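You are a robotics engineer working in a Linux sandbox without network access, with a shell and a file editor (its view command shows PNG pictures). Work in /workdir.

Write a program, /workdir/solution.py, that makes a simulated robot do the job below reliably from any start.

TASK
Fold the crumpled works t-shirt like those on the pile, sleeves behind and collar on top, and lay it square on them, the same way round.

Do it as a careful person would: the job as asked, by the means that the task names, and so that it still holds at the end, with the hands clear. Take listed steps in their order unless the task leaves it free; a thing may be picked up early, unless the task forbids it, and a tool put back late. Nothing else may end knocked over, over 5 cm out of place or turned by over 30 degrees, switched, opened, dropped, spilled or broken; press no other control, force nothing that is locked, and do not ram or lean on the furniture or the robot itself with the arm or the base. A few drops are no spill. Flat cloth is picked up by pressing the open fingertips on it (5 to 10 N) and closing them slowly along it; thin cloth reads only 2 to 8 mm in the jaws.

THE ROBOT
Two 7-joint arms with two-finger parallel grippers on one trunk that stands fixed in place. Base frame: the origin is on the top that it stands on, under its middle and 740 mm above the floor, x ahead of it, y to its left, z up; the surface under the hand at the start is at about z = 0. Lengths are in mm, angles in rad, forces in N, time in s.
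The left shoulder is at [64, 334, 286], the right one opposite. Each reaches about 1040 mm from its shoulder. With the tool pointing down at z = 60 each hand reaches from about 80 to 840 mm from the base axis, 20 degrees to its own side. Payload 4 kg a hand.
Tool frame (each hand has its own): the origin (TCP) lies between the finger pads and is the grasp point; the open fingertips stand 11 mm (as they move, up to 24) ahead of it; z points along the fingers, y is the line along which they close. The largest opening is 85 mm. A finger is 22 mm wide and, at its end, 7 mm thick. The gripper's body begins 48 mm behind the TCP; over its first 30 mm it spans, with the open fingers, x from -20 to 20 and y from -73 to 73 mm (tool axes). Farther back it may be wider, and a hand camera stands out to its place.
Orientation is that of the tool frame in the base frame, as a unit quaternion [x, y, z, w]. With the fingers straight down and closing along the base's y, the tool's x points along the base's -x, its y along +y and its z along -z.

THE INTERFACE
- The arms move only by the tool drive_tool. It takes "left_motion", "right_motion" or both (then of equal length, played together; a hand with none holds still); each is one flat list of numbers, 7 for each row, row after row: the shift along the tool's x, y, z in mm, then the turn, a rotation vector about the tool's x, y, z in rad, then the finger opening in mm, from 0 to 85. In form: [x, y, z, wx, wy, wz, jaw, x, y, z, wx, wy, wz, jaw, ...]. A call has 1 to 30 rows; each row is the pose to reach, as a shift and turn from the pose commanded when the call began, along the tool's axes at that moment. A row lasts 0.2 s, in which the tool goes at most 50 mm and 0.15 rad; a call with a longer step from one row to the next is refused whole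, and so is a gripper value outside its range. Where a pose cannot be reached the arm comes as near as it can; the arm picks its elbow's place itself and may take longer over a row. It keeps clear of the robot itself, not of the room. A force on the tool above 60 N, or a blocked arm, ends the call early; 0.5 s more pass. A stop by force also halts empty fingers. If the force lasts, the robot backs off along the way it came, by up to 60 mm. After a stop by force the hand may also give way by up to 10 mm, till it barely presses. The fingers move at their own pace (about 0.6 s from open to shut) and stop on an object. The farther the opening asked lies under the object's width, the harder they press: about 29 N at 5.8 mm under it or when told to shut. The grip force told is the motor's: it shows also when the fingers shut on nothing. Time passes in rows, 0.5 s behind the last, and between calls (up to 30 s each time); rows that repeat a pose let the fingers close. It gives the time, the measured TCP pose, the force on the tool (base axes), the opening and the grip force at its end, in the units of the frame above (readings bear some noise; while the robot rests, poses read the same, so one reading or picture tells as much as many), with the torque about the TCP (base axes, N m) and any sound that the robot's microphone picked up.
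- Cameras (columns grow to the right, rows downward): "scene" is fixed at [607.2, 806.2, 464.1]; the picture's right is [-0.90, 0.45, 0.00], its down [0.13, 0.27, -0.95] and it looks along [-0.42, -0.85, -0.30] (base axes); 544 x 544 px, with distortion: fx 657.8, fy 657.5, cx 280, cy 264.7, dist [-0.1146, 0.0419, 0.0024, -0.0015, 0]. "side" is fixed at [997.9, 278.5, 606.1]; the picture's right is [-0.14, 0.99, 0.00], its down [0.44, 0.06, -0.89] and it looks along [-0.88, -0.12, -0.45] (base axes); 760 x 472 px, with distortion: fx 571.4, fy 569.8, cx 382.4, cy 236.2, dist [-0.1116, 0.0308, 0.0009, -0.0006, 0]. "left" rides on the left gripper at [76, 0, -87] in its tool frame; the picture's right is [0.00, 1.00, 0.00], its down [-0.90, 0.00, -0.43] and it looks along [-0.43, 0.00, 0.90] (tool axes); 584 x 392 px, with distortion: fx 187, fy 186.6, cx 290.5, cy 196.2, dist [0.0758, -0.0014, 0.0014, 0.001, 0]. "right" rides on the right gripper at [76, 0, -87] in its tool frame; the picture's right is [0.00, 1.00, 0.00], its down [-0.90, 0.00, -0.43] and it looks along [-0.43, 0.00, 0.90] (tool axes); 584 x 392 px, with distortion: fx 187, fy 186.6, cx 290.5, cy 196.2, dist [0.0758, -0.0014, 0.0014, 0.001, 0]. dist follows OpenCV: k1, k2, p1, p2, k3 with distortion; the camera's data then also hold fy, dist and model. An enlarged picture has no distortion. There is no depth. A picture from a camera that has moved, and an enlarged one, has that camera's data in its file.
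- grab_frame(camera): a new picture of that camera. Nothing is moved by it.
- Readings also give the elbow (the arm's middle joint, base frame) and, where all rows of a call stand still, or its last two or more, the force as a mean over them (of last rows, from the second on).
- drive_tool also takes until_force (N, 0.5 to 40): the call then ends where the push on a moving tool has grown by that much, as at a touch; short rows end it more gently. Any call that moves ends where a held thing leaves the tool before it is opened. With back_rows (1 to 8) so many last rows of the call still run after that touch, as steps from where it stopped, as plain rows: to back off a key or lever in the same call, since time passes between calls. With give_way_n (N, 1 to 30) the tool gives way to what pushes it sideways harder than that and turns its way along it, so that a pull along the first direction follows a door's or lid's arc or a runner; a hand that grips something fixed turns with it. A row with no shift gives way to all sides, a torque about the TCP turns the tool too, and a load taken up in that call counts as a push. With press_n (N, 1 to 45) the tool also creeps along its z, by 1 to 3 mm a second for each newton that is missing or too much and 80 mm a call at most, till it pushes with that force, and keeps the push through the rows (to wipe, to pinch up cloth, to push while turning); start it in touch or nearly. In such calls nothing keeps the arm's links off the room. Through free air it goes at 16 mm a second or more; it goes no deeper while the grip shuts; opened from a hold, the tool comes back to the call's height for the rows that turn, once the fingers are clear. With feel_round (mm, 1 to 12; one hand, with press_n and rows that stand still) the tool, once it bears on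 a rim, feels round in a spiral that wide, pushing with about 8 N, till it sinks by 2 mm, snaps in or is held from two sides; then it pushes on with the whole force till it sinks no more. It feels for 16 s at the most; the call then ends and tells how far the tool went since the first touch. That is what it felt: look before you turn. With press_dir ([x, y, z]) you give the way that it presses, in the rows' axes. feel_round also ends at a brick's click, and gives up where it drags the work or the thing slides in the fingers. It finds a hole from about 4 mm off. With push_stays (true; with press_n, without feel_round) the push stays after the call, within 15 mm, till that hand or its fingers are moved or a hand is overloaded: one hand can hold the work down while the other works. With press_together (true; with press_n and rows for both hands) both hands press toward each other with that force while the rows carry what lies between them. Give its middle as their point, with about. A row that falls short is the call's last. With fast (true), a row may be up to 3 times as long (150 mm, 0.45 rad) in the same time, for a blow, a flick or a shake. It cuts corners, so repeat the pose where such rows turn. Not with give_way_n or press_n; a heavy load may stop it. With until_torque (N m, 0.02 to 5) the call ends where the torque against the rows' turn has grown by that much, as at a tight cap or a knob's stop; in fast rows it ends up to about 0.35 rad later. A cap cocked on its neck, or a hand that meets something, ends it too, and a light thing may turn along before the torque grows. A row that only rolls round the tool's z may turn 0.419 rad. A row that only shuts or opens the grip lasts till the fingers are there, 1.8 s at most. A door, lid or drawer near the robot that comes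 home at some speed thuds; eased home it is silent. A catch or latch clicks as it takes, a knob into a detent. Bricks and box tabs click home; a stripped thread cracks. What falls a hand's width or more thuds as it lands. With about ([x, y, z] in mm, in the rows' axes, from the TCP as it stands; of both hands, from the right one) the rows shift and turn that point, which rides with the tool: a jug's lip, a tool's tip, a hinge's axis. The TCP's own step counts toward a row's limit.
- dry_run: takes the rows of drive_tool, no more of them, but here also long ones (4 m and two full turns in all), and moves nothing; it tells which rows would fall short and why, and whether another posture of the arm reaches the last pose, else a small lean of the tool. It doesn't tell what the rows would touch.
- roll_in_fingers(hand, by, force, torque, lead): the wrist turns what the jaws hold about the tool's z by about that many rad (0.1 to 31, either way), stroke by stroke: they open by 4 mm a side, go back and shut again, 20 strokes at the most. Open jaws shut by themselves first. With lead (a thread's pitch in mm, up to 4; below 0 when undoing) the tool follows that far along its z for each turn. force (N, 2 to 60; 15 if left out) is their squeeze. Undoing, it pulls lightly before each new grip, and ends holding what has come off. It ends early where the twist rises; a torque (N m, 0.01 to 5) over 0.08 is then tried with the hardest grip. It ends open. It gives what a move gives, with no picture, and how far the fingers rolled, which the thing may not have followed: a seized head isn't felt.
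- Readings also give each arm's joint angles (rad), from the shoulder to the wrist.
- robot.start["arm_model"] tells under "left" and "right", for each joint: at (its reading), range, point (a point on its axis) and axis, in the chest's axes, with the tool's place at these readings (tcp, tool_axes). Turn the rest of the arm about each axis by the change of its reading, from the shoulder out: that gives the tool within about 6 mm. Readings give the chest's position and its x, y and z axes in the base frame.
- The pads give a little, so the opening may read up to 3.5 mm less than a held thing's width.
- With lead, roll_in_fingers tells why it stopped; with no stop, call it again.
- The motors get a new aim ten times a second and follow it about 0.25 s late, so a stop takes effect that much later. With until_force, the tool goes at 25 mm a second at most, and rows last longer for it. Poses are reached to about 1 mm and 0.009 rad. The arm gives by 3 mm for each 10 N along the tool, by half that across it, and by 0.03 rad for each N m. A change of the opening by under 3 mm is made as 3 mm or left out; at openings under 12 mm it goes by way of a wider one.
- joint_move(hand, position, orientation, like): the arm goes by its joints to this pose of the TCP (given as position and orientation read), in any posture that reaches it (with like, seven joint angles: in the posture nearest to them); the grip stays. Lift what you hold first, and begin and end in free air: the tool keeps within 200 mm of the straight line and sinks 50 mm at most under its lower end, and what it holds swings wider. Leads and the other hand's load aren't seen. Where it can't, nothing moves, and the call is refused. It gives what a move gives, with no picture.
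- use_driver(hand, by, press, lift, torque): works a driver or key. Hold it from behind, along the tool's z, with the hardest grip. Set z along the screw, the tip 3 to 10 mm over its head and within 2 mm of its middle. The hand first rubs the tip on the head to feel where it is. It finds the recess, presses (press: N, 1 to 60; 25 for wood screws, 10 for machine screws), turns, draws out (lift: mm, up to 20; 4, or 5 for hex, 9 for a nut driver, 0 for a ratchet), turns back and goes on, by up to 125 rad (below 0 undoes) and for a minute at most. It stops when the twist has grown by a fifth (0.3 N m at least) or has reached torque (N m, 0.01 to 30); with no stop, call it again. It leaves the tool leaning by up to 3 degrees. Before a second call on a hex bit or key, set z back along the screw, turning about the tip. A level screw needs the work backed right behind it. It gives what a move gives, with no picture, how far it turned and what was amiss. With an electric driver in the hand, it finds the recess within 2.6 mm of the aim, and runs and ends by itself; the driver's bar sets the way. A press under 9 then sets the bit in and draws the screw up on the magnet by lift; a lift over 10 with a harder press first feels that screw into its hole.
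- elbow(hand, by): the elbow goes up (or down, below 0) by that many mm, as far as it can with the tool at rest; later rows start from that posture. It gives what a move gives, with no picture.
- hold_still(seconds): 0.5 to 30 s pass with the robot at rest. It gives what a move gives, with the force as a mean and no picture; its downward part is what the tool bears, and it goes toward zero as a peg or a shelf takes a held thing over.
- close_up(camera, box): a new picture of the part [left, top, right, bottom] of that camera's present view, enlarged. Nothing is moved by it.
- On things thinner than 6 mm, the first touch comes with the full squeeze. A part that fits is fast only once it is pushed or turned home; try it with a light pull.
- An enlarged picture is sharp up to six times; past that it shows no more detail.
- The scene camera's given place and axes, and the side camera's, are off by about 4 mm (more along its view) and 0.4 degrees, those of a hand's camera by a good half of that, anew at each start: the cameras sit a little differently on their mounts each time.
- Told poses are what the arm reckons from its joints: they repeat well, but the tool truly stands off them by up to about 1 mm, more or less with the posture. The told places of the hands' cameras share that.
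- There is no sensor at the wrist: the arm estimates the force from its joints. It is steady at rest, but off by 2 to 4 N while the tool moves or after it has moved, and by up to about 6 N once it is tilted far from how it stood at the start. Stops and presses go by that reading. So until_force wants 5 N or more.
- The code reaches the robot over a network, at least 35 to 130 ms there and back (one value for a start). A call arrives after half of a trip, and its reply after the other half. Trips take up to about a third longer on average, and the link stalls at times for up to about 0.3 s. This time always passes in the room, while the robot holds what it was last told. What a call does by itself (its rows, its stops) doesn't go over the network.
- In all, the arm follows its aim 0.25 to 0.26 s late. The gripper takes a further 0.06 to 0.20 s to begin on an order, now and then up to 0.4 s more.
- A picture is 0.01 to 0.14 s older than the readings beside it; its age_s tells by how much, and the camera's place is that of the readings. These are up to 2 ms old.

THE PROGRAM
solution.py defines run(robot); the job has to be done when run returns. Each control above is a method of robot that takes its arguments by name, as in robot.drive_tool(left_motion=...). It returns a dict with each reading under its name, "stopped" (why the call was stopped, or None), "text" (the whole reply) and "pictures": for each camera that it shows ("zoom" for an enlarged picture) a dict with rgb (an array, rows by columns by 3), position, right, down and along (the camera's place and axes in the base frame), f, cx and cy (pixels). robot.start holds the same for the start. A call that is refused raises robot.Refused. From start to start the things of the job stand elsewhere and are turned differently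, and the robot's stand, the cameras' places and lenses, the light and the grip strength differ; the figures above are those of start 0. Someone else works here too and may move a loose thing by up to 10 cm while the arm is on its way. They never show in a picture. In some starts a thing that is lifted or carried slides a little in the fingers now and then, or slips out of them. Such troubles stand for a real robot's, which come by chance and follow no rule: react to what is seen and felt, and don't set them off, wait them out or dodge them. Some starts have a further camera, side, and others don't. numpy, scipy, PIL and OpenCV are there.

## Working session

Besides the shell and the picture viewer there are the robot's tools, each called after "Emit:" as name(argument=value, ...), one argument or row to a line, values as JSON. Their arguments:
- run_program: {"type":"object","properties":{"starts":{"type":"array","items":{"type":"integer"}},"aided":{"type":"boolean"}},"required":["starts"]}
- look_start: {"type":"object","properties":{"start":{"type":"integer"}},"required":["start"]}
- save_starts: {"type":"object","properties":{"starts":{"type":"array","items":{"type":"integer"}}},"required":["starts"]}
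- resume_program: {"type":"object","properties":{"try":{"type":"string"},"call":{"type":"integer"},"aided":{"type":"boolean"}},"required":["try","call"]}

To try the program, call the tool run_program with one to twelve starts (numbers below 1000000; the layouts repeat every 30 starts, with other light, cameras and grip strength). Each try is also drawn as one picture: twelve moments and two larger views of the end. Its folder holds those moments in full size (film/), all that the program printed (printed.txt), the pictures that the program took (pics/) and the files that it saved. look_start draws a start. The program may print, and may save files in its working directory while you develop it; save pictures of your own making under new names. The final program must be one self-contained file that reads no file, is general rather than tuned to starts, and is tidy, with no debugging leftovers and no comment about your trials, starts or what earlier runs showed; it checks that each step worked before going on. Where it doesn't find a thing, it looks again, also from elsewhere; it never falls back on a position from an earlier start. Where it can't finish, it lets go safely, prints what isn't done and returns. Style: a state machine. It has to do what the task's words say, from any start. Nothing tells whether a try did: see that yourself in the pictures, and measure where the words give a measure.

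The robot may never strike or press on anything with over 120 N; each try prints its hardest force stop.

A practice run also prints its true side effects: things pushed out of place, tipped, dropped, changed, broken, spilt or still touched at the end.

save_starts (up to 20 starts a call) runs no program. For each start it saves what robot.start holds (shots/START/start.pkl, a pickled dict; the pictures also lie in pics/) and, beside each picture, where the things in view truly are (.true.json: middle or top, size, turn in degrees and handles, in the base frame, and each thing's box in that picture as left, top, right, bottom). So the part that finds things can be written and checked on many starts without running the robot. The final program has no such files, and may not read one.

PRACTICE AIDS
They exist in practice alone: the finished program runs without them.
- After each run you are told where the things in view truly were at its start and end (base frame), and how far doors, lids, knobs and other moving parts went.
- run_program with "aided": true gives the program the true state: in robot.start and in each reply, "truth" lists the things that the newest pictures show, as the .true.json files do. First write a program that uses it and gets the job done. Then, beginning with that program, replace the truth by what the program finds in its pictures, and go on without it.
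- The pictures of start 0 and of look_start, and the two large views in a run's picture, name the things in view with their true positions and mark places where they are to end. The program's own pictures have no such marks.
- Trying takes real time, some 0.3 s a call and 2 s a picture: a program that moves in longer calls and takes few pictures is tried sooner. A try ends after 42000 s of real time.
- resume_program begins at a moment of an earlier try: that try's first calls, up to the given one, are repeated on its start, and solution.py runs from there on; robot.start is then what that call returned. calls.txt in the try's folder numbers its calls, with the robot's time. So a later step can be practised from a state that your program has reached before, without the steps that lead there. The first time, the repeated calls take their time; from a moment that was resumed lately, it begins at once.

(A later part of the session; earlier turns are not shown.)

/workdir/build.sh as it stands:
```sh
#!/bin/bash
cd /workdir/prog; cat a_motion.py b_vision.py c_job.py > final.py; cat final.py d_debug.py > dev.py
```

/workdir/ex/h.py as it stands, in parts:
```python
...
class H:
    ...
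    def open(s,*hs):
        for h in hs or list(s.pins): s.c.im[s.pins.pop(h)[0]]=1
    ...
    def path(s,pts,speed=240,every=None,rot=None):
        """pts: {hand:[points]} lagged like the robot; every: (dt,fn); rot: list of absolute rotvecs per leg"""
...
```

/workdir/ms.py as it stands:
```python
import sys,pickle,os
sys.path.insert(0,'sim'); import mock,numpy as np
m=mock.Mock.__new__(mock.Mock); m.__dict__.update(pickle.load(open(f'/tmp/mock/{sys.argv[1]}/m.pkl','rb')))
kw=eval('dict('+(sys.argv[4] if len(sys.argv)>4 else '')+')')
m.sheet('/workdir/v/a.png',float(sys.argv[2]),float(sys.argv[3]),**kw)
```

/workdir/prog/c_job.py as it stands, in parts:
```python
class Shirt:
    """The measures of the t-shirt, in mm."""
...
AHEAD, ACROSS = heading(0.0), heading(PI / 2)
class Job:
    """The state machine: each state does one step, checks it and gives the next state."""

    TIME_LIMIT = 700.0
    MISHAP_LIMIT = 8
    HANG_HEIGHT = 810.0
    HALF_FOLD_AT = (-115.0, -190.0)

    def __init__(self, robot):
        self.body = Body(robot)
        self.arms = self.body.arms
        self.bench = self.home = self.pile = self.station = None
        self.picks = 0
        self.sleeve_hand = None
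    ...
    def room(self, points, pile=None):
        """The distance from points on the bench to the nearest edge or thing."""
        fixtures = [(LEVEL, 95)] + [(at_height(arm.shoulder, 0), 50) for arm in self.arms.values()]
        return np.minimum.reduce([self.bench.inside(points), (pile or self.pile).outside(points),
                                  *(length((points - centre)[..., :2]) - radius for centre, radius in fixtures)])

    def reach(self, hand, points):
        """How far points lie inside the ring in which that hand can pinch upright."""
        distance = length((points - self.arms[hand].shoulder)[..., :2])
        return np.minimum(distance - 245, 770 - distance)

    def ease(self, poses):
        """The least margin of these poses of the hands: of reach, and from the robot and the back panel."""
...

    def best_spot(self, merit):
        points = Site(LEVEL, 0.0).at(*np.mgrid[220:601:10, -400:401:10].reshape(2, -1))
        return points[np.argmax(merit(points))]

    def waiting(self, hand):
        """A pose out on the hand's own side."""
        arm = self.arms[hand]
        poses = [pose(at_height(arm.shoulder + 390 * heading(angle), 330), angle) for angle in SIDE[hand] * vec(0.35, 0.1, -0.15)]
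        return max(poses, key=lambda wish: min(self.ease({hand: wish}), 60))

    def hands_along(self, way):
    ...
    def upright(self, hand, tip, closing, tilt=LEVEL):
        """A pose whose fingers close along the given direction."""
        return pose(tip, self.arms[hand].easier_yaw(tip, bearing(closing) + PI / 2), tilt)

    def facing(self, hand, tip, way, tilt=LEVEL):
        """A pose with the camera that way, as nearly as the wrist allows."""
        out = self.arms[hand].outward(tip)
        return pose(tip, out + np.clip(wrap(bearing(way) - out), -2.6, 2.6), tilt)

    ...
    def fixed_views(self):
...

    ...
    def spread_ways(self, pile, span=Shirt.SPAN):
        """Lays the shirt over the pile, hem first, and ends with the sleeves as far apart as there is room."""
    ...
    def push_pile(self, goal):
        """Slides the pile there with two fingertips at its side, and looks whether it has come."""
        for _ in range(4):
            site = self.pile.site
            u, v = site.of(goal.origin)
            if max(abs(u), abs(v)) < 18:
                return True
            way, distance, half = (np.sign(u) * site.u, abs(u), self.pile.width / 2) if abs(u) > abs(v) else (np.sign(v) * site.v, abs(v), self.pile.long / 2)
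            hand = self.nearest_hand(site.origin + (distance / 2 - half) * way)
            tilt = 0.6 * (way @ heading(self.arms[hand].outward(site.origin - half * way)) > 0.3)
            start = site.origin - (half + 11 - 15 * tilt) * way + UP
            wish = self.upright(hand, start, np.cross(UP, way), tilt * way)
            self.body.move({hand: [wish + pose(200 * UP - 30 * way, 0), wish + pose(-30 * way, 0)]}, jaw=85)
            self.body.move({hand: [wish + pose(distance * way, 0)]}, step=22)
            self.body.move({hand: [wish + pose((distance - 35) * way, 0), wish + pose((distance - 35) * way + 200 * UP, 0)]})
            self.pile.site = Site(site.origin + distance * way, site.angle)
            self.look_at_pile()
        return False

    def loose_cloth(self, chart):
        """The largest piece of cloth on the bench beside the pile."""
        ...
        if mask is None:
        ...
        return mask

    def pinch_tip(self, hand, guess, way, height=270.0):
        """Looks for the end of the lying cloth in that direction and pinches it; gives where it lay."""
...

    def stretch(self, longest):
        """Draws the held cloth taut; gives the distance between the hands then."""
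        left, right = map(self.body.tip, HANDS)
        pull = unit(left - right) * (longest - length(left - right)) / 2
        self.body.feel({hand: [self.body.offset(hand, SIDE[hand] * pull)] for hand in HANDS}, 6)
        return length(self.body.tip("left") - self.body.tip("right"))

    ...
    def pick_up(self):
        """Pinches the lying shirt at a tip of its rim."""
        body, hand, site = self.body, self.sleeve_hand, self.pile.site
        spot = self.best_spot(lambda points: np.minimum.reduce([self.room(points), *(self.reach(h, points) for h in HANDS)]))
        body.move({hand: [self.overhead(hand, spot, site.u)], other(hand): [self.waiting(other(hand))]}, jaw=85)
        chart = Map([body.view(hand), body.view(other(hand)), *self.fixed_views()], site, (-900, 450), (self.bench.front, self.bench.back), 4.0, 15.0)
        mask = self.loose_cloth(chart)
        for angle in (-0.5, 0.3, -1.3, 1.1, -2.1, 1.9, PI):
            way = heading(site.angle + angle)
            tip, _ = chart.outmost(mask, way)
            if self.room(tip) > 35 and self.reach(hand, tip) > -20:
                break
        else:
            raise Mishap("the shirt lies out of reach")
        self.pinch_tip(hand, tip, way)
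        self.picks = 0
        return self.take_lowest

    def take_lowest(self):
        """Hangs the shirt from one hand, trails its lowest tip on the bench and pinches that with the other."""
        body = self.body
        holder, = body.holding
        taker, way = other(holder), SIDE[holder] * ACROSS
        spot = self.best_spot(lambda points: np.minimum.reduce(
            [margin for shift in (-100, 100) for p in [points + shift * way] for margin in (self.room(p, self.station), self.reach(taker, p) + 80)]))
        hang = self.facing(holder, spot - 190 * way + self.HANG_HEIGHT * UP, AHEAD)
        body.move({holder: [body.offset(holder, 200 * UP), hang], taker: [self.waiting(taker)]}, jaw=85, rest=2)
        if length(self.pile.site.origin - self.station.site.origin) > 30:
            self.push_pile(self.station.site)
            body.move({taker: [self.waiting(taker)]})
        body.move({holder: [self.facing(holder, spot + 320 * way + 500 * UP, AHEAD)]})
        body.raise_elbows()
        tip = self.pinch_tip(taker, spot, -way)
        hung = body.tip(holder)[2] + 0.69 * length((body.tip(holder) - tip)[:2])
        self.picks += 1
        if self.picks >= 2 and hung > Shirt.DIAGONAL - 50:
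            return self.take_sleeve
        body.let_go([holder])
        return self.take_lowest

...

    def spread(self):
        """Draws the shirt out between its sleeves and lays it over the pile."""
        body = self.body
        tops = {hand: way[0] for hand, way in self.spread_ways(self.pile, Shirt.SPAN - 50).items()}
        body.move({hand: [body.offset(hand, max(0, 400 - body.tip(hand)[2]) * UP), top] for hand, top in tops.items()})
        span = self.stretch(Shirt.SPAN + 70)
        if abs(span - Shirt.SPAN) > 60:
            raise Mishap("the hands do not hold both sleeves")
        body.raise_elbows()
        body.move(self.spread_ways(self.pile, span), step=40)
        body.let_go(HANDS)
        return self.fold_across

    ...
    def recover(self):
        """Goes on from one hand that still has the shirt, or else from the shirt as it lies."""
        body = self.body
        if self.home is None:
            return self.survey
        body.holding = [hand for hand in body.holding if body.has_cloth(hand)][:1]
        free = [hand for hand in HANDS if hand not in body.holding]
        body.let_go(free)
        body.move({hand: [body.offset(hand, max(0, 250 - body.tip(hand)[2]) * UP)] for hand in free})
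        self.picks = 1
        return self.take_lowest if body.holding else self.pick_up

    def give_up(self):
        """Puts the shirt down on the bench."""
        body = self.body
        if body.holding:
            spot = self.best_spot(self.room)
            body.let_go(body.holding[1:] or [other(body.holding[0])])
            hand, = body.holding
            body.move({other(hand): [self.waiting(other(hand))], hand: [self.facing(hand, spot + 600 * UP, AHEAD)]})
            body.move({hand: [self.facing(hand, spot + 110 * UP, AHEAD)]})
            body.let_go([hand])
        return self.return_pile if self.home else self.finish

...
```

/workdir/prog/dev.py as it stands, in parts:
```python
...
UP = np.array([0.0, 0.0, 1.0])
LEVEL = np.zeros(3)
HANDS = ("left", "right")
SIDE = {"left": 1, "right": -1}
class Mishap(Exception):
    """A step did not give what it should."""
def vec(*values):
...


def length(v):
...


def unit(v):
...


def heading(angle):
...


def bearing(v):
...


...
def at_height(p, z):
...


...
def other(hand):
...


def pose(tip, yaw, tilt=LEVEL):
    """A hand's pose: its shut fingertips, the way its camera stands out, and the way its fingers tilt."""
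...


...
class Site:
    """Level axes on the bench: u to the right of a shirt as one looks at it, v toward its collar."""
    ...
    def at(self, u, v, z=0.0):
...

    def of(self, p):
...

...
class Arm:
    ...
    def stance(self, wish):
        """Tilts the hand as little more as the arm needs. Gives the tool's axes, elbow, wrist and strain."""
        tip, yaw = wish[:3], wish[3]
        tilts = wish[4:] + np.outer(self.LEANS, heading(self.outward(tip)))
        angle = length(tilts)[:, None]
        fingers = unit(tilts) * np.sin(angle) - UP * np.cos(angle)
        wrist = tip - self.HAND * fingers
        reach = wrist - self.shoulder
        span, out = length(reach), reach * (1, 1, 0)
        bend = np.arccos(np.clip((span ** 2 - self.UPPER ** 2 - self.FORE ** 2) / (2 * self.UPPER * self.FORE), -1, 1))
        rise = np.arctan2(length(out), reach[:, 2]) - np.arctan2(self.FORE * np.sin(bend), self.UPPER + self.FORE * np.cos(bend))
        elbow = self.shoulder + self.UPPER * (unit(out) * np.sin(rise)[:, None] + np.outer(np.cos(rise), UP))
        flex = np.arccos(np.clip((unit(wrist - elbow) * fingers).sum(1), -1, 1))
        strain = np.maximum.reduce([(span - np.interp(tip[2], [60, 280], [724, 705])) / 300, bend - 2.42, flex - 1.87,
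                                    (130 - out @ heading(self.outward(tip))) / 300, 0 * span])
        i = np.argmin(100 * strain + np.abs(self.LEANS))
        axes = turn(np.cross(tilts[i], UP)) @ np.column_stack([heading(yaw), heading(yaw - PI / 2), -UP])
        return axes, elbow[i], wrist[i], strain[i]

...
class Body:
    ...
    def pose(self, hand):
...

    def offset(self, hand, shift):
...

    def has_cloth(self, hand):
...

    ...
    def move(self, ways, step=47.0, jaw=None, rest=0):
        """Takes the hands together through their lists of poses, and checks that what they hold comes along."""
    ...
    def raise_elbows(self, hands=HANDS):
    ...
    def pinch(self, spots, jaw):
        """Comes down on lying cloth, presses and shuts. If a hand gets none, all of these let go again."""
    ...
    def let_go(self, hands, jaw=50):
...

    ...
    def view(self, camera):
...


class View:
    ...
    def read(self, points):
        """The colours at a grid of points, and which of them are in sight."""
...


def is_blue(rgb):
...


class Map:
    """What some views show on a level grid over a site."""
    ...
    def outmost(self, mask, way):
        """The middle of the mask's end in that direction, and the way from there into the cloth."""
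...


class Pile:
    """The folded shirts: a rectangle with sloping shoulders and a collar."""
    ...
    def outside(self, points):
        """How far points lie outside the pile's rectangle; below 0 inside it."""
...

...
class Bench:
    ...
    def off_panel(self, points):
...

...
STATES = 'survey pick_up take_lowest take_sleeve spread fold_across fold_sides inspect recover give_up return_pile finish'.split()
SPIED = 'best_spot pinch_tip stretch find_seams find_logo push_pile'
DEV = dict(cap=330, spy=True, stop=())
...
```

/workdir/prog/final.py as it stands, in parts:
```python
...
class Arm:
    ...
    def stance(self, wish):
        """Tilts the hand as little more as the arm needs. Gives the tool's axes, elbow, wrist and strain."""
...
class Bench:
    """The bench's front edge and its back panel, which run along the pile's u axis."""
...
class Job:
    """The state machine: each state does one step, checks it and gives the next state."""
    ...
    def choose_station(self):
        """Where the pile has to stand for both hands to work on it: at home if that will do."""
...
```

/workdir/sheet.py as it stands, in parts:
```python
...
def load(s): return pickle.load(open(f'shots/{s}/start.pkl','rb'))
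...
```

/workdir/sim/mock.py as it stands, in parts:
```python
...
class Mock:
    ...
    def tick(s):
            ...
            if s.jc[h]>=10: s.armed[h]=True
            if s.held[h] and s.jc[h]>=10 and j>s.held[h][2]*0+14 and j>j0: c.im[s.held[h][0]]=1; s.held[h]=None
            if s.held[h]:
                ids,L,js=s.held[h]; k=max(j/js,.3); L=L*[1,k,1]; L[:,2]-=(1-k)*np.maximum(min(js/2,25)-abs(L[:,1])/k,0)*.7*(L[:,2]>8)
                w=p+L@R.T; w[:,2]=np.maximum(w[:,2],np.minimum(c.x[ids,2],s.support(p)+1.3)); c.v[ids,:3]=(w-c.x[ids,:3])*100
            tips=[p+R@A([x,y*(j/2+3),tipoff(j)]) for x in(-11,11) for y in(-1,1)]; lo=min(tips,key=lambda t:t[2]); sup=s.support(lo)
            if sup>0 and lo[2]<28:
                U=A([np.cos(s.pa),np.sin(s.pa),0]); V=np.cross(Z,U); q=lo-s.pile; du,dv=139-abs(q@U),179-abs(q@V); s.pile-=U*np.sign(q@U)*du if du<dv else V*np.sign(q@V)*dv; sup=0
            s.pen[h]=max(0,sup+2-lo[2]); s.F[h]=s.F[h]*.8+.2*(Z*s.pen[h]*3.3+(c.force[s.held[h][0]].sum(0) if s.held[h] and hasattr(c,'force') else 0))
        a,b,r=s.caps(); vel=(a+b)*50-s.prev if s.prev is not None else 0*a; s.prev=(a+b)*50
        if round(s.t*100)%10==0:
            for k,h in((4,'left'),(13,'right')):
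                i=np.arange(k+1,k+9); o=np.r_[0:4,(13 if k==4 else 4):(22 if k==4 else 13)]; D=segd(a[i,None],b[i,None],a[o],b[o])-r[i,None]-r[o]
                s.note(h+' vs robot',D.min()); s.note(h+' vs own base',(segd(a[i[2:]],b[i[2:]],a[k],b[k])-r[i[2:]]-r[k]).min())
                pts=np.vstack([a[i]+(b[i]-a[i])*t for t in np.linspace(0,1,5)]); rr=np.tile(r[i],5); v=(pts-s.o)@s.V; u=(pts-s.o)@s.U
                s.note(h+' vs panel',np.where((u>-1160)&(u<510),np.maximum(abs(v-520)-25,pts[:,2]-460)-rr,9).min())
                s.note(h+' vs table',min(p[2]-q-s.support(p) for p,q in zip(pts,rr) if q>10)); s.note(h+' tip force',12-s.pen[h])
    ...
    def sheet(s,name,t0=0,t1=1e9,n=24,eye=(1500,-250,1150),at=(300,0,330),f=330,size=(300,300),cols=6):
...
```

View /workdir/v/a.png

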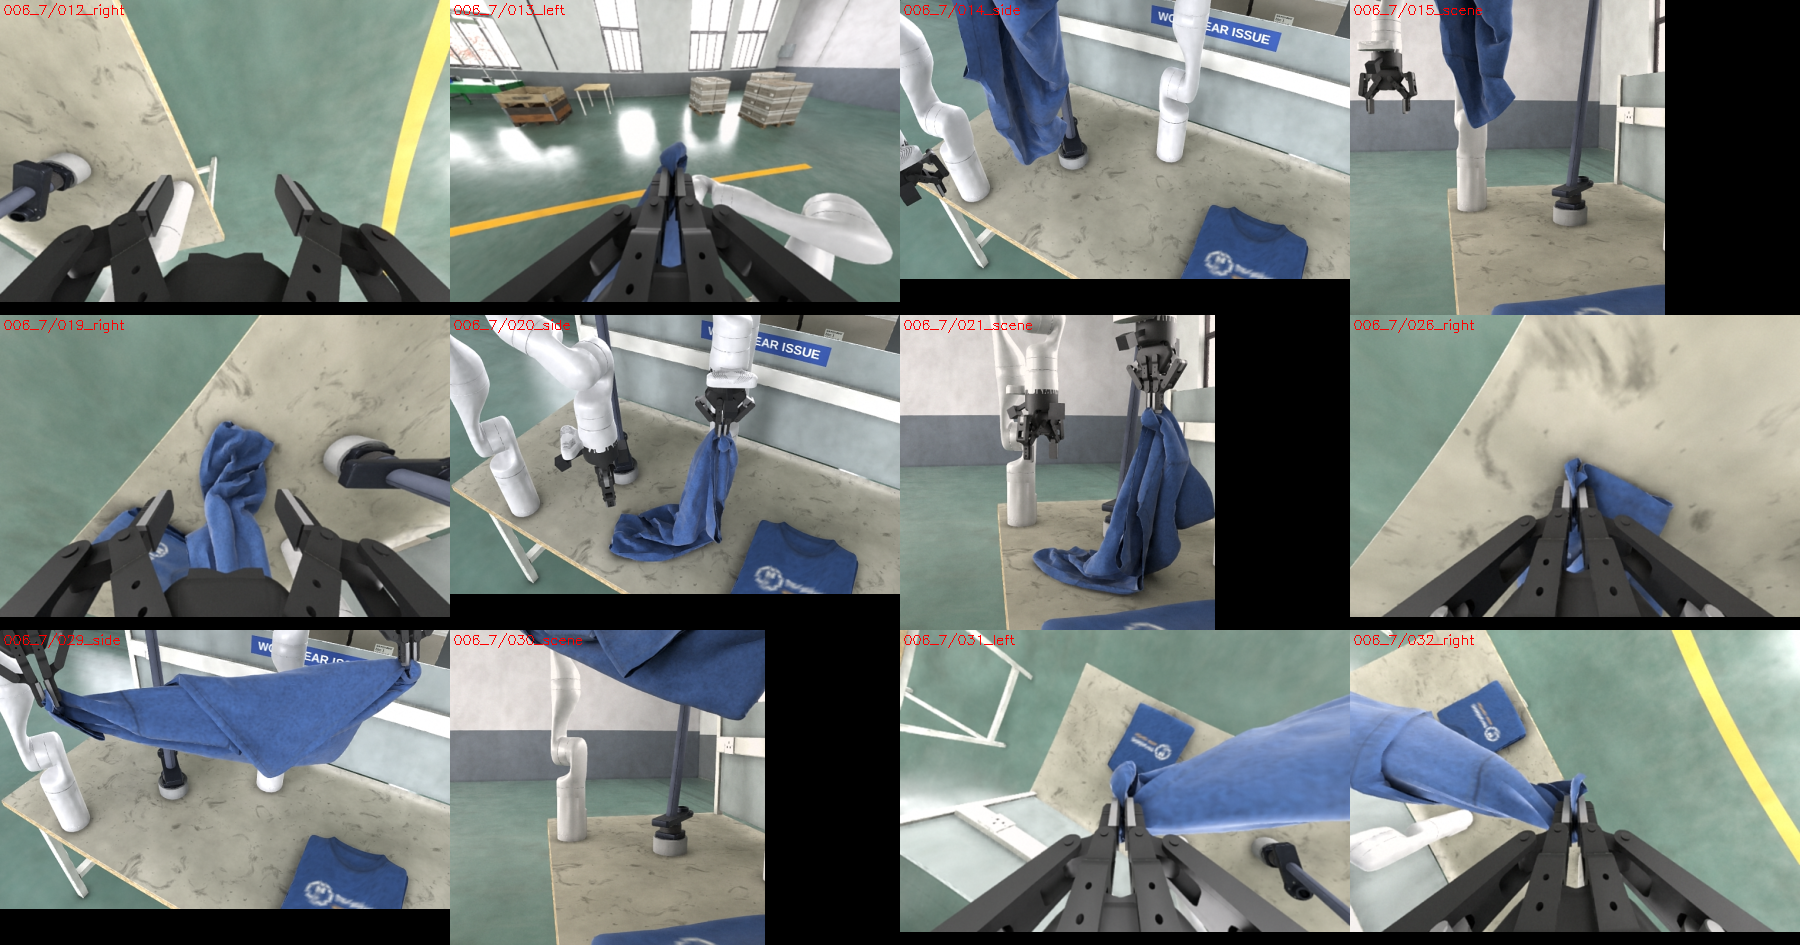

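```bash
cd /workdir && python3 - <<'E'
p='prog/c_job.py'; s=open(p).read()
def rep(a,b):
    global s
    assert s.count(a)==1,(s.count(a),a)
    s=s.replace(a,b)
rep('HANG_HEIGHT = 810.0','HANG_HEIGHT = 850.0')
rep('''    def best_spot(self, merit):
        points = Site(LEVEL, 0.0).at(*np.mgrid[220:601:10, -400:401:10].reshape(2, -1))
        return points[np.argmax(merit(points))]

    def waiting(self, hand):
        """A pose out on the hand's own side."""
        arm = self.arms[hand]
        poses = [pose(at_height(arm.shoulder + 390 * heading(angle), 330), angle) for angle in SIDE[hand] * vec(0.35, 0.1, -0.15)]
        return max(poses, key=lambda wish: min(self.ease({hand: wish}), 60))
''','''    def headroom(self, hand, points):
        """The margin of that hand when it holds something up over these points."""
        return np.minimum.reduce([self.reach(hand, points) + 30, self.bench.off_panel(points) - 50, length(points[..., :2]) - 120])

    def best_spot(self, margins, angles=(0.0,)):
        """The spot ahead of the robot, and the direction there, whose least margin is greatest."""
        points = Site(LEVEL, 0.0).at(*np.mgrid[200:601:10, -400:401:10].reshape(2, -1))
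        merits = np.array([np.min(margins(points, heading(angle)), axis=0) for angle in angles])
        i, j = np.unravel_index(np.argmax(merits), merits.shape)
        return points[j], heading(angles[i])

    def waiting(self, hand, watching=None):
        """A pose out on the hand's own side, from which its camera may watch a point."""
        arm = self.arms[hand]
        poses = [pose(at_height(arm.shoulder + 390 * heading(angle), 330), 0.0) for angle in SIDE[hand] * vec(0.35, 0.1, -0.15)]
        wish = max(poses, key=lambda wish: min(self.ease({hand: wish}), 60))
        return wish if watching is None else self.upright(hand, wish[:3], watching - wish[:3])
''')
rep('-2.6, 2.6), tilt)','-1.7, 1.7), tilt)')
rep('''        """Slides the pile there with two fingertips at its side, and looks whether it has come."""
        for _ in range(4):
            site = self.pile.site
            u, v = site.of(goal.origin)
            if max(abs(u), abs(v)) < 18:
                return True
''','''        """Slides the pile there with two fingertips at its side, and looks whether it has come."""
        for _ in range(4):
            site = self.pile.site
            u, v = site.of(goal.origin)
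            if max(abs(u), abs(v)) < 22:
                return True
''')
rep("start = site.origin - (half + 11 - 15 * tilt) * way + UP","start = site.origin - (half + 7 - 25 * tilt) * way")
rep('''    def stretch(self, longest):''','''    def hanging_length(self, holder):
        """How far the cloth hangs down from that hand, by all cameras that see it."""
        top, heights = self.body.tip(holder), np.arange(10.0, 480.0, 10)
        u, v = np.mgrid[-90:91:10, -90:91:10].reshape(2, 1, -1)
        points = Site(top, 0.0).at(u, v, heights[:, None])
        colours, seen = map(np.array, zip(*(view.read(points) for view in (self.body.view(other(holder)), *self.fixed_views()))))
        cloth = (is_blue(colours) | ~seen).all(0) & seen.any(0) & (self.pile.outside(points) + points[..., 2] > 70)
        filled = ndimage.minimum_filter1d(cloth.sum(1), 5, origin=-2) > 2
        if not filled.any():
            raise Mishap("no shirt hangs from the hand")
        return top[2] - heights[np.argmax(filled)]

    def stretch(self, longest):''')
rep("spot = self.best_spot(lambda points: np.minimum.reduce([self.room(points), *(self.reach(h, points) for h in HANDS)]))",
    "spot, _ = self.best_spot(lambda points, _: [self.room(points), *(self.reach(h, points) for h in HANDS)])")
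a=s.index('        taker, way = other(holder), SIDE[holder] * ACROSS'); b=s.index('    def spread(self):')
s=s[:a]+'''        taker = other(holder)
        spot, way = self.best_spot(lambda points, way: [
            self.room(points, self.station), self.room(points + 130 * way, self.station), self.reach(taker, points) + 70,
            self.headroom(holder, points + 390 * way) + 40], SIDE[holder] * np.arange(0.9, 1.7, 0.1))
        start = spot - 110 * way
        body.move({holder: [body.offset(holder, 200 * UP), self.facing(holder, start + self.HANG_HEIGHT * UP, AHEAD)],
                   taker: [self.waiting(taker, start)]}, jaw=85, rest=2)
        if length(self.pile.site.origin - self.station.site.origin) > 35:
            self.push_pile(self.station.site)
            body.move({taker: [self.waiting(taker, start)]})
        hung = min(self.hanging_length(holder), Shirt.DIAGONAL + 30)
        body.move({holder: [self.facing(holder, start + (hung + 30) * UP, AHEAD), self.facing(holder, spot + 390 * way + (hung - 270) * UP, way)]})
        body.raise_elbows()
        tip = self.pinch_tip(taker, spot, -way)
        self.picks += 1
        if self.picks >= 2 and body.tip(holder)[2] + 0.69 * length((body.tip(holder) - tip)[:2]) > Shirt.DIAGONAL - 50:
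            return self.take_sleeve
        body.let_go([holder])
        return self.take_lowest

    def take_sleeve(self):
        """With the diagonal held, trails the free sleeve on the bench; the hand that has the hem changes to it."""
        body, span = self.body, None
        for _ in range(2):
            hem_hand = other(self.sleeve_hand)
            shares = {hem_hand: SIDE[hem_hand] * (1 - Shirt.LOBE_SHARE), self.sleeve_hand: SIDE[self.sleeve_hand] * Shirt.LOBE_SHARE}
            spot, way = self.best_spot(lambda points, way: [
                self.room(points), self.room(points - 120 * way), self.reach(hem_hand, points) + 40,
                *(self.headroom(hand, points - 170 * way + 700 * share * np.cross(UP, way)) for hand, share in shares.items())], np.arange(-0.6, 0.7, 0.1))
            site = Site(spot, bearing(way))

            def holds(u, z, width):
                return {hand: self.facing(hand, site.at(u, share * width, z), SIDE[hand] * site.v + site.u) for hand, share in shares.items()}

            body.move({hand: [body.offset(hand, max(0, 300 - body.tip(hand)[2]) * UP), top]
                       for hand, top in holds(50, Shirt.LOBE + 110, span or Shirt.DIAGONAL - 110).items()})
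            span = span or self.stretch(Shirt.DIAGONAL + 50) - 25
            if span < Shirt.DIAGONAL - 85:
                raise Mishap("the hands do not hold the diagonal")
            body.move({hand: [holds(u, z, span)[hand] for u, z in ((50, Shirt.LOBE + 40), (-170, Shirt.LOBE - 170))] for hand in HANDS})
            chart = Map([body.view(hand) for hand in HANDS], site, (-140, 160), (-480, 480), 3.0)
            lobe = self.loose_cloth(chart)
            apex, _ = chart.outmost(lobe, way)
            if SIDE[hem_hand] * site.of(apex)[1] > (0.5 - Shirt.LOBE_SHARE) * span:
                break
            self.sleeve_hand = hem_hand
        else:
            raise Mishap("no sleeve hangs under the diagonal")
        corner = unit(way + 0.7 * SIDE[hem_hand] * site.v)
        tip, _ = chart.outmost(lobe, corner)
        body.move({hem_hand: [body.offset(hem_hand, -90 * SIDE[hem_hand] * site.v - 80 * UP)]})
        body.let_go([hem_hand])
        body.move({hem_hand: [body.offset(hem_hand, 100 * UP)]})
        self.pinch_tip(hem_hand, tip, corner)
        return self.spread

'''+s[b:]
rep("if body.has_cloth(hand)][:1]","if body.has_cloth(hand)][-1:]")
rep("spot = self.best_spot(self.room)","spot, _ = self.best_spot(lambda points, _: [self.room(points)])")
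rep("if abs(span - Shirt.SPAN) > 60:","if not -90 < span - Shirt.SPAN < 60:")
rep("self.spread_ways(self.pile, Shirt.SPAN - 50)","self.spread_ways(self.pile, Shirt.SPAN - 110)")
open(p,'w').write(s)
p='prog/a_motion.py'; s=open(p).read()
rep("flex - 1.87","flex - 1.74")
open(p,'w').write(s)
p='prog/d_debug.py'; s=open(p).read()
rep("'best_spot pinch_tip","'best_spot hanging_length pinch_tip")
open(p,'w').write(s)
p='sim/mock.py'; s=open(p).read()
rep("(c.force[s.held[h][0]].sum(0) if","(c.force[s.held[h][0]].sum(0)*[4,4,1] if")
open(p,'w').write(s)
E
cat > mk.sh <<'E'
#!/bin/bash
# mk.sh CAP "start seed" "start seed" ... : run mocks two at a time
cap=$1; shift; cd /workdir; ./build.sh
printf '%s\n' "$@" | xargs -P2 -I{} bash -c 'set -- {}; SET="DEV[\"cap\"]='$cap';$SET" python3 -u sim/mock.py prog/dev.py $1 $2 aided > /tmp/m$1_$2$TAG.txt 2>&1'
for a in "$@"; do set -- $a; echo "--- $a"; grep -v '^   #\|outmost\|best_spot\|  pinch(\|STOP force' /tmp/m$1_$2$TAG.txt | sed 's/ pile=Pile.*//' | cut -c1-150 | tail -${N:-45}; done
E
chmod +x mk.sh; ./mk.sh 160 "7 0" "1 1"
```

```text
--- 7 0
  refit(View, True) -> Pile([530.19 355.63],46.1,280x360,38)
  refit(View, False) -> Pile([530.05 355.77],46.1,280x360,39)
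== pick_up t=30.7 sleeve_hand=right picks=0 holding=[]
  pinch_tip(right, [435.17  -0.82   0.  ], [0.95 0.3  0.  ]) -> [432.5   -0.39   0.  ]
== take_lowest t=45.1 sleeve_hand=right picks=0 holding=['right']
  hanging_length(right) -> 708.1
  pinch_tip(left, [330. 160.   0.], [-0.07  1.   -0.  ]) -> [239.37 129.16   0.  ]
== take_lowest t=65.1 sleeve_hand=right picks=1 holding=['left']
  hanging_length(left) -> 767.6
  pinch_tip(right, [270.  10.   0.], [-0.36 -0.93 -0.  ]) -> [321.76  18.66   0.  ]
== take_sleeve t=84.4 sleeve_hand=right picks=2 holding=['left', 'right']
!! t=87.8 right falls short by 7 in row 16 [ 0.69 -0.63  0.16  1.71  0.13  2.01 -1.65]
!! t=88.6 right falls short by 26 in row 0 [ 0.61 -0.67  0.18  1.66  0.18  2.01 -1.55]
!! t=89.4 right falls short by 23 in row 0 [ 0.49 -0.71  0.17  1.61  0.25  2.01 -1.42]
Set back: the hands did not get there (None)
== recover t=90.1 sleeve_hand=right picks=2 holding=['left', 'right']
== take_lowest t=92.2 sleeve_hand=right picks=1 holding=['right']
!! t=92.4 right falls short by 15 in row 0 [ 0.45 -0.66  0.21  1.52  0.22  2.01 -1.35]
!! t=95.4 right falls short by 18 in row 0 [ 0.41 -0.61  0.23  1.43  0.2   2.01 -1.29]
!! t=98.5 right falls short by 22 in row 0 [ 0.37 -0.57  0.25  1.33  0.18  2.01 -1.24]
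Set back: the hands did not get there (None)
== recover t=99.2 sleeve_hand=right picks=1 holding=['right']
== take_lowest t=101.2 sleeve_hand=right picks=1 holding=['right']
!! t=101.4 right falls short by 27 in row 0 [ 0.33 -0.5   0.27  1.19  0.15  2.01 -1.18]
!! t=102.2 right falls short by 34 in row 0 [ 0.29 -0.43  0.29  1.03  0.12  2.01 -1.12]
!! t=103.1 right falls short by 42 in row 0 [ 0.26 -0.36  0.32  0.85  0.09  2.01 -1.08]
Set back: the hands did not get there (None)
== recover t=103.8 sleeve_hand=right picks=1 holding=['right']
== take_lowest t=105.8 sleeve_hand=right picks=1 holding=['right']
!! t=108.0 right falls short by 17 in row 10 [-0.32 -1.1   0.15  2.5   0.46 -0.43 -1.33]
!! t=111.2 right falls short by 65 in row 0 [-0.39 -1.02  0.18  2.5   0.38 -0.75 -1.25]
!! t=114.3 right falls short by 52 in row 0 [-0.41 -0.88  0.17  2.5   0.28 -1.11 -1.16]
Set back: the hands did not get there (None)
== recover t=115.1 sleeve_hand=right picks=1 holding=['right']
== take_lowest t=117.1 sleeve_hand=right picks=1 holding=['right']
!! t=117.3 right falls short by 20 in row 0 [-0.42 -0.72  0.14  2.5   0.19 -1.43 -1.1 ]
  hanging_length(right) -> 670.1
  pinch_tip(left, [330. 160.   0.], [-0.07  1.   -0.  ]) -> [304.33  85.09   0.  ]
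== take_lowest t=144.4 sleeve_hand=right picks=2 holding=['left']
  hanging_length(left) -> 717.6
  pinch_tip(right, [270.  10.   0.], [-0.36 -0.93 -0.  ]) -> [223.51  43.98   0.  ]
== take_sleeve t=164.2 sleeve_hand=right picks=3 holding=['left', 'right']
CAPPED
bench -223.0 527.0 home Pile([530.05 355.77],46.1,280x360,39) station Pile([530.05 355.77],46.1,280x360,39)
end t=165 real=271
--- 1 1
  refit(View, False) -> Pile([671.44 496.66],46.1,280x360,39)
== pick_up t=30.4 sleeve_hand=right picks=0 holding=[]
  pinch_tip(right, [415.49 334.61   0.  ], [0.45 0.89 0.  ]) -> [411.66 333.46   0.  ]
== take_lowest t=43.7 sleeve_hand=right picks=0 holding=['right']
  refit(View, False) -> Pile([538.36 358.56],46.1,280x360,39)
  push_pile(Site) -> True
  hanging_length(right) -> 688.2
  pinch_tip(left, [330. 160.   0.], [-0.07  1.   -0.  ]) -> [348.7  -30.54   0.  ]
== take_lowest t=78.2 sleeve_hand=right picks=1 holding=['left']
  hanging_length(left) -> 737.7
  pinch_tip(right, [270.  10.   0.], [-0.45 -0.89 -0.  ]) -> [248.45   7.87   0.  ]
== take_sleeve t=97.7 sleeve_hand=right picks=2 holding=['left', 'right']
!! t=100.9 right falls short by 8 in row 15 [ 0.63 -0.63  0.12  1.73  0.08  2.01 -1.58]
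!! t=101.7 right falls short by 27 in row 0 [ 0.57 -0.67  0.15  1.68  0.14  2.01 -1.5 ]
!! t=102.5 right falls short by 25 in row 0 [ 0.47 -0.71  0.16  1.62  0.22  2.01 -1.39]
Set back: the hands did not get there (None)
== recover t=103.2 sleeve_hand=right picks=2 holding=['left', 'right']
== take_lowest t=105.4 sleeve_hand=right picks=1 holding=['right']
!! t=105.5 right falls short by 17 in row 0 [ 0.44 -0.66  0.21  1.53  0.19  2.01 -1.32]
!! t=108.6 right falls short by 20 in row 0 [ 0.41 -0.61  0.23  1.44  0.17  2.01 -1.27]
!! t=109.4 right falls short by 22 in row 0 [ 0.37 -0.56  0.25  1.34  0.15  2.01 -1.21]
Set back: the hands did not get there (None)
== recover t=110.1 sleeve_hand=right picks=1 holding=['right']
== take_lowest t=112.2 sleeve_hand=right picks=1 holding=['right']
!! t=112.3 right falls short by 30 in row 0 [ 0.33 -0.49  0.27  1.19  0.12  2.01 -1.16]
!! t=113.1 right falls short by 35 in row 0 [ 0.31 -0.42  0.29  1.03  0.09  2.01 -1.12]
!! t=114.0 right falls short by 43 in row 0 [ 0.29 -0.36  0.32  0.85  0.07  2.01 -1.08]
Set back: the hands did not get there (None)
== recover t=114.7 sleeve_hand=right picks=1 holding=['right']
== take_lowest t=116.7 sleeve_hand=right picks=1 holding=['right']
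!! t=119.2 right falls short by 84 in row 11 [-0.31 -1.04  0.17  2.5   0.37 -0.71 -1.25]
!! t=122.4 right falls short by 55 in row 0 [-0.33 -0.9   0.17  2.5   0.27 -1.08 -1.16]
!! t=125.5 right falls short by 27 in row 0 [-0.33 -0.75  0.14  2.5   0.19 -1.4  -1.09]
Set back: the hands did not get there (None)
== recover t=126.3 sleeve_hand=right picks=1 holding=['right']
== take_lowest t=128.3 sleeve_hand=right picks=1 holding=['right']
  hanging_length(right) -> 669.9
  pinch_tip(left, [330. 160.   0.], [-0.07  1.   -0.  ]) -> [326.61  86.66   0.  ]
== take_lowest t=152.6 sleeve_hand=right picks=2 holding=['left']
  hanging_length(left) -> 797.6
  pinch_tip(right, [270.  10.   0.], [-0.45 -0.89 -0.  ]) -> [211.17 146.13   0.  ]
== take_sleeve t=176.4 sleeve_hand=right picks=3 holding=['left', 'right']
CAPPED
bench -223.0 527.0 home Pile([671.44 496.66],46.1,280x360,39) station Pile([539.74 360.  ],46.1,280x360,39)
end t=177 real=283
```

```bash
cd /workdir && cat > tj.py <<'E'
import sys,runpy,numpy as np,sheet
np.set_printoptions(precision=2,suppress=True,linewidth=200)
G=runpy.run_path('prog/final.py'); globals().update({k:v for k,v in G.items() if not k.startswith('__')})
sys.path.insert(0,'sim'); from mock import PILE
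class R:
    Refused=Exception
def mkjob(start,station=True):
    r=R(); r.start=sheet.load(start); j=Job(r); x,y,a=PILE[start]; j.home=Pile(Site(vec(x,y,0),np.radians(a+1)),278,360,39)
    j.bench=Bench.__new__(Bench); j.bench.site=Site(vec(x,y,0),np.radians(a)); j.bench.front,j.bench.back=-227,523
    j.pile=j.station=j.choose_station() if station else j.home; return j
E
python3 - <<'E'
from tj import *
j=mkjob(7); a=j.arms['right']
ds=range(150,800,50); print('   ',*[f'{d:5d}' for d in ds])
for z in range(0,950,100):
    row=[]
    for d in ds:
        ax,e,w,st=a.stance(pose(a.shoulder*[1,1,0]+[d,0,z],0)); row.append(f"{np.arctan2(ax[0,2],-ax[2,2]):5.2f}"+('*' if st>0 else ' '))
    print(f'{z:3d} ',''.join(row))
E
grep -A3 "== take_sleeve t=84" /tmp/m7_0.txt | cut -c1-220
```

```text
      150   200   250   300   350   400   450   500   550   600   650   700   750
  0  -0.40 -0.23 -0.08  0.00  0.00  0.00  0.00  0.00  0.00  0.00  0.00  0.00  0.09 
100  -0.29 -0.11  0.00  0.00  0.00  0.00  0.00  0.00  0.00  0.00  0.00  0.00  0.14 
200   0.00  0.00  0.00  0.00  0.00  0.00  0.00  0.00  0.00  0.00  0.00  0.10  0.24 
300   0.00  0.00  0.00  0.00  0.00  0.00  0.00  0.00  0.00  0.00  0.11  0.25  0.39 
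400   0.03  0.00  0.00  0.00  0.00  0.00  0.00  0.05  0.11  0.17  0.29  0.42  0.54 
500   0.21* 0.27* 0.28  0.24  0.23  0.23  0.25  0.28  0.32  0.40  0.51  0.61  0.73 
600   0.37* 0.42* 0.47* 0.52  0.49  0.48  0.49  0.51  0.56  0.65  0.74  0.83  0.93 
700   0.46* 0.59* 0.64* 0.68* 0.73* 0.73  0.73  0.78  0.84  0.91  0.99  1.07  1.16 
800   0.79* 0.85* 0.84* 0.89* 0.92* 2.19* 1.04  1.08  1.13  1.18  1.25  1.33  1.42 
900   0.78* 0.86* 0.93* 2.19* 2.19* 2.19* 1.87  1.37  1.41  1.46  1.53  1.61  1.72 
== take_sleeve t=84.4 sleeve_hand=right picks=2 holding=['left', 'right'] pile=Pile([530.05 355.77],46.1,280x360,39)
  best_spot(<lambda>, <-1.9984014443252818e-15>) -> ([ 210. -190.    0.], [ 0.83 -0.56  0.  ])
!! t=87.8 right falls short by 7 in row 16 [ 0.69 -0.63  0.16  1.71  0.13  2.01 -1.65]
   #52 drive 23  t=88.5 real=119 | l [374, 98, 518] w3.9 F[-1, -2, -1] q[0.2, 0.1, -0.5, 1.1, 0.1, 1.7, -1.3] | r [128, -348, 440] w5.4 F[0, 1, -1] q[0.7, -0.6, 0.2, 1.7, 0.1, 2.0, -1.6]
```

```bash
cd /workdir && python3 - <<'E'
p='prog/c_job.py'; s=open(p).read()
def rep(a,b):
    global s
    assert s.count(a)==1,(s.count(a),a)
    s=s.replace(a,b)
rep('''        """The margin of that hand when it holds something up over these points."""
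        return np.minimum.reduce([self.reach(hand, points) + 30, self.bench.off_panel(points) - 50, length(points[..., :2]) - 120])
''','''        """The margin of that hand when it holds something up at these points."""
        distance, nearest = length((points - self.arms[hand].shoulder)[..., :2]), np.interp(points[..., 2], [300, 500, 800], [150, 290, 400])
        return np.minimum.reduce([distance - nearest, 800 - distance, self.bench.off_panel(points) - 50, points[..., 0] - 150])
''')
rep('''            self.headroom(holder, points + 390 * way) + 40], SIDE[holder] * np.arange(0.9, 1.7, 0.1))''',
'''            self.headroom(holder, points + 390 * way + 500 * UP) + 60, self.headroom(holder, points - 110 * way + self.HANG_HEIGHT * UP) + 60],
            SIDE[holder] * np.arange(0.9, 1.7, 0.1))''')
rep('''                *(self.headroom(hand, points - 170 * way + 700 * share * np.cross(UP, way)) for hand, share in shares.items())], np.arange(-0.6, 0.7, 0.1))''',
'''                *(self.headroom(hand, points + u * way + 740 * share * np.cross(UP, way) + z * UP) + 40
                  for hand, share in shares.items() for u, z in stops)], np.arange(-0.6, 0.7, 0.1))''')
rep('''        body, span = self.body, None
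''','''        body, span = self.body, None
        stops = [(50, Shirt.LOBE + 100), (50, Shirt.LOBE + 40), (-170, Shirt.LOBE - 170)]
''')
rep("holds(50, Shirt.LOBE + 110, span","holds(*stops[0], span")
rep("for u, z in ((50, Shirt.LOBE + 40), (-170, Shirt.LOBE - 170))]","for u, z in stops[1:]]")
open(p,'w').write(s)
p='prog/a_motion.py'; s=open(p).read()
rep("flex - 1.74","flex - 1.85")
open(p,'w').write(s)
E
cp /tmp/mock/7_0/s05_take_sleeve.pkl /tmp/ts7.pkl; cp /tmp/mock/1_1/s05_take_sleeve.pkl /tmp/ts1.pkl
cat > mf.sh <<'E'
#!/bin/bash
# mf.sh CAP "start seed pkl" ... : resume mocks from snapshots
cap=$1; shift; cd /workdir; ./build.sh
printf '%s\n' "$@" | xargs -P2 -I{} bash -c 'set -- {}; FROM=$3 TAG=$4 SET="DEV[\"cap\"]='$cap';$SET" python3 -u sim/mock.py prog/dev.py $1 $2 aided > /tmp/m$1_$2$4.txt 2>&1'
for a in "$@"; do set -- $a; echo "--- $a"; grep -v '^   #\|outmost\|  pinch(\|STOP force' /tmp/m$1_$2$4.txt | sed 's/ pile=Pile.*//' | cut -c1-150 | tail -${N:-45}; done
E
chmod +x mf.sh; ./mf.sh 140 "7 0 /tmp/ts7.pkl" "1 1 /tmp/ts1.pkl"
```

```text
--- 7 0 /tmp/ts7.pkl
== take_sleeve t=84.4 sleeve_hand=right picks=2 holding=['left', 'right']
  best_spot(<lambda>, <-1.9984014443252818e-15>) -> ([440.  90.   0.], [ 1. -0.  0.])
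  stretch(790.0) -> 735.3
Set back: no cloth shows where the shirt should lie
== recover t=94.0 sleeve_hand=right picks=2 holding=['left', 'right']
== take_lowest t=96.4 sleeve_hand=right picks=1 holding=['right']
  best_spot(<lambda>, [-0.9 -1.  -1.1 -1.2 -1.3 -1.4 -1.5 -1.6]) -> ([320. 170.   0.], [ 0.27 -0.96  0.  ])
  hanging_length(right) -> 700.7
  pinch_tip(left, [320. 170.   0.], [-0.27  0.96 -0.  ]) -> [261.48  69.99   0.  ]
== take_lowest t=118.1 sleeve_hand=right picks=2 holding=['left']
  best_spot(<lambda>, [0.9 1.  1.1 1.2 1.3 1.4 1.5 1.6]) -> ([290. -10.   0.], [0.36 0.93 0.  ])
  hanging_length(left) -> 707.6
  pinch_tip(right, [290. -10.   0.], [-0.36 -0.93 -0.  ]) -> [305.19 -34.41   0.  ]
== take_sleeve t=137.9 sleeve_hand=right picks=3 holding=['left', 'right']
  best_spot(<lambda>, <-1.9984014443252818e-15>) -> ([440.  90.   0.], [ 1. -0.  0.])
  stretch(790.0) -> 748.8
Set back: no cloth shows where the shirt should lie
== recover t=147.5 sleeve_hand=right picks=3 holding=['left', 'right']
CAPPED
bench -223.0 527.0 home Pile([530.05 355.77],46.1,277x358,38) station Pile([530.05 355.77],46.1,277x358,38)
end t=149 real=135
--- 1 1 /tmp/ts1.pkl
== take_sleeve t=97.7 sleeve_hand=right picks=2 holding=['left', 'right']
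  best_spot(<lambda>, <-1.9984014443252818e-15>) -> ([450. 100.   0.], [ 1. -0.  0.])
  stretch(790.0) -> 722.2
  pinch_tip(left, [369.67  91.     0.  ], [0.82 0.57 0.  ]) -> [316.8  130.49   0.  ]
== spread t=118.5 sleeve_hand=right picks=2 holding=['right', 'left']
  stretch(760.0) -> 705.1
== fold_across t=133.5 sleeve_hand=right picks=2 holding=[]
!! t=134.5 left vs robot -6
!! t=134.5 right vs robot -6
Set back: the shirt does not lie open over the pile
== recover t=138.6 sleeve_hand=right picks=2 holding=[]
== pick_up t=140.8 sleeve_hand=right picks=1 holding=[]
CAPPED
bench -223.0 527.0 home Pile([671.44 496.66],46.1,277x358,38) station Pile([539.74 360.  ],46.1,277x358,38)
end t=142 real=77
```

```bash
cd /workdir && python3 ms.py 7_0 86 95 "n=6" && cp v/a.png v/b.png; python3 ms.py 1_1 102 139 "n=18"; python3 - <<'E'
import cv2,numpy as np,glob
a=cv2.imread('/workdir/v/a.png'); b=cv2.imread('/workdir/v/b.png')
fs=sorted(glob.glob('/tmp/mock/7_0/p*'))[4:6]+sorted(glob.glob('/tmp/mock/1_1/p*'))[-2:]
c=np.hstack([cv2.resize(cv2.imread(f),(450,302)) for f in fs])
cv2.imwrite('/workdir/v/a.png',np.vstack([b,a,c])); print(fs)
E
grep "pic" /tmp/m7_0.txt | head -2 | cut -c1-200
```

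```text
['/tmp/mock/7_0/p026_left.png', '/tmp/mock/7_0/p027_right.png', '/tmp/mock/1_1/p030_left.png', '/tmp/mock/1_1/p031_left.png']
== take_sleeve t=84.4 sleeve_hand=right picks=2 holding=['left', 'right'] pile=Pile([530.05 355.77],46.1,277x358,38)
   #4 pic left [[300.0, -228.0, 7.0], [290.0, -447.0, 276.0], [274.0, 282.0, 240.0], [240.0, -452.0, 292.0]] [315.0, -105.0, 163.0] 0 308.252685546875 [530.0, 356.0, 29.0] 46
```

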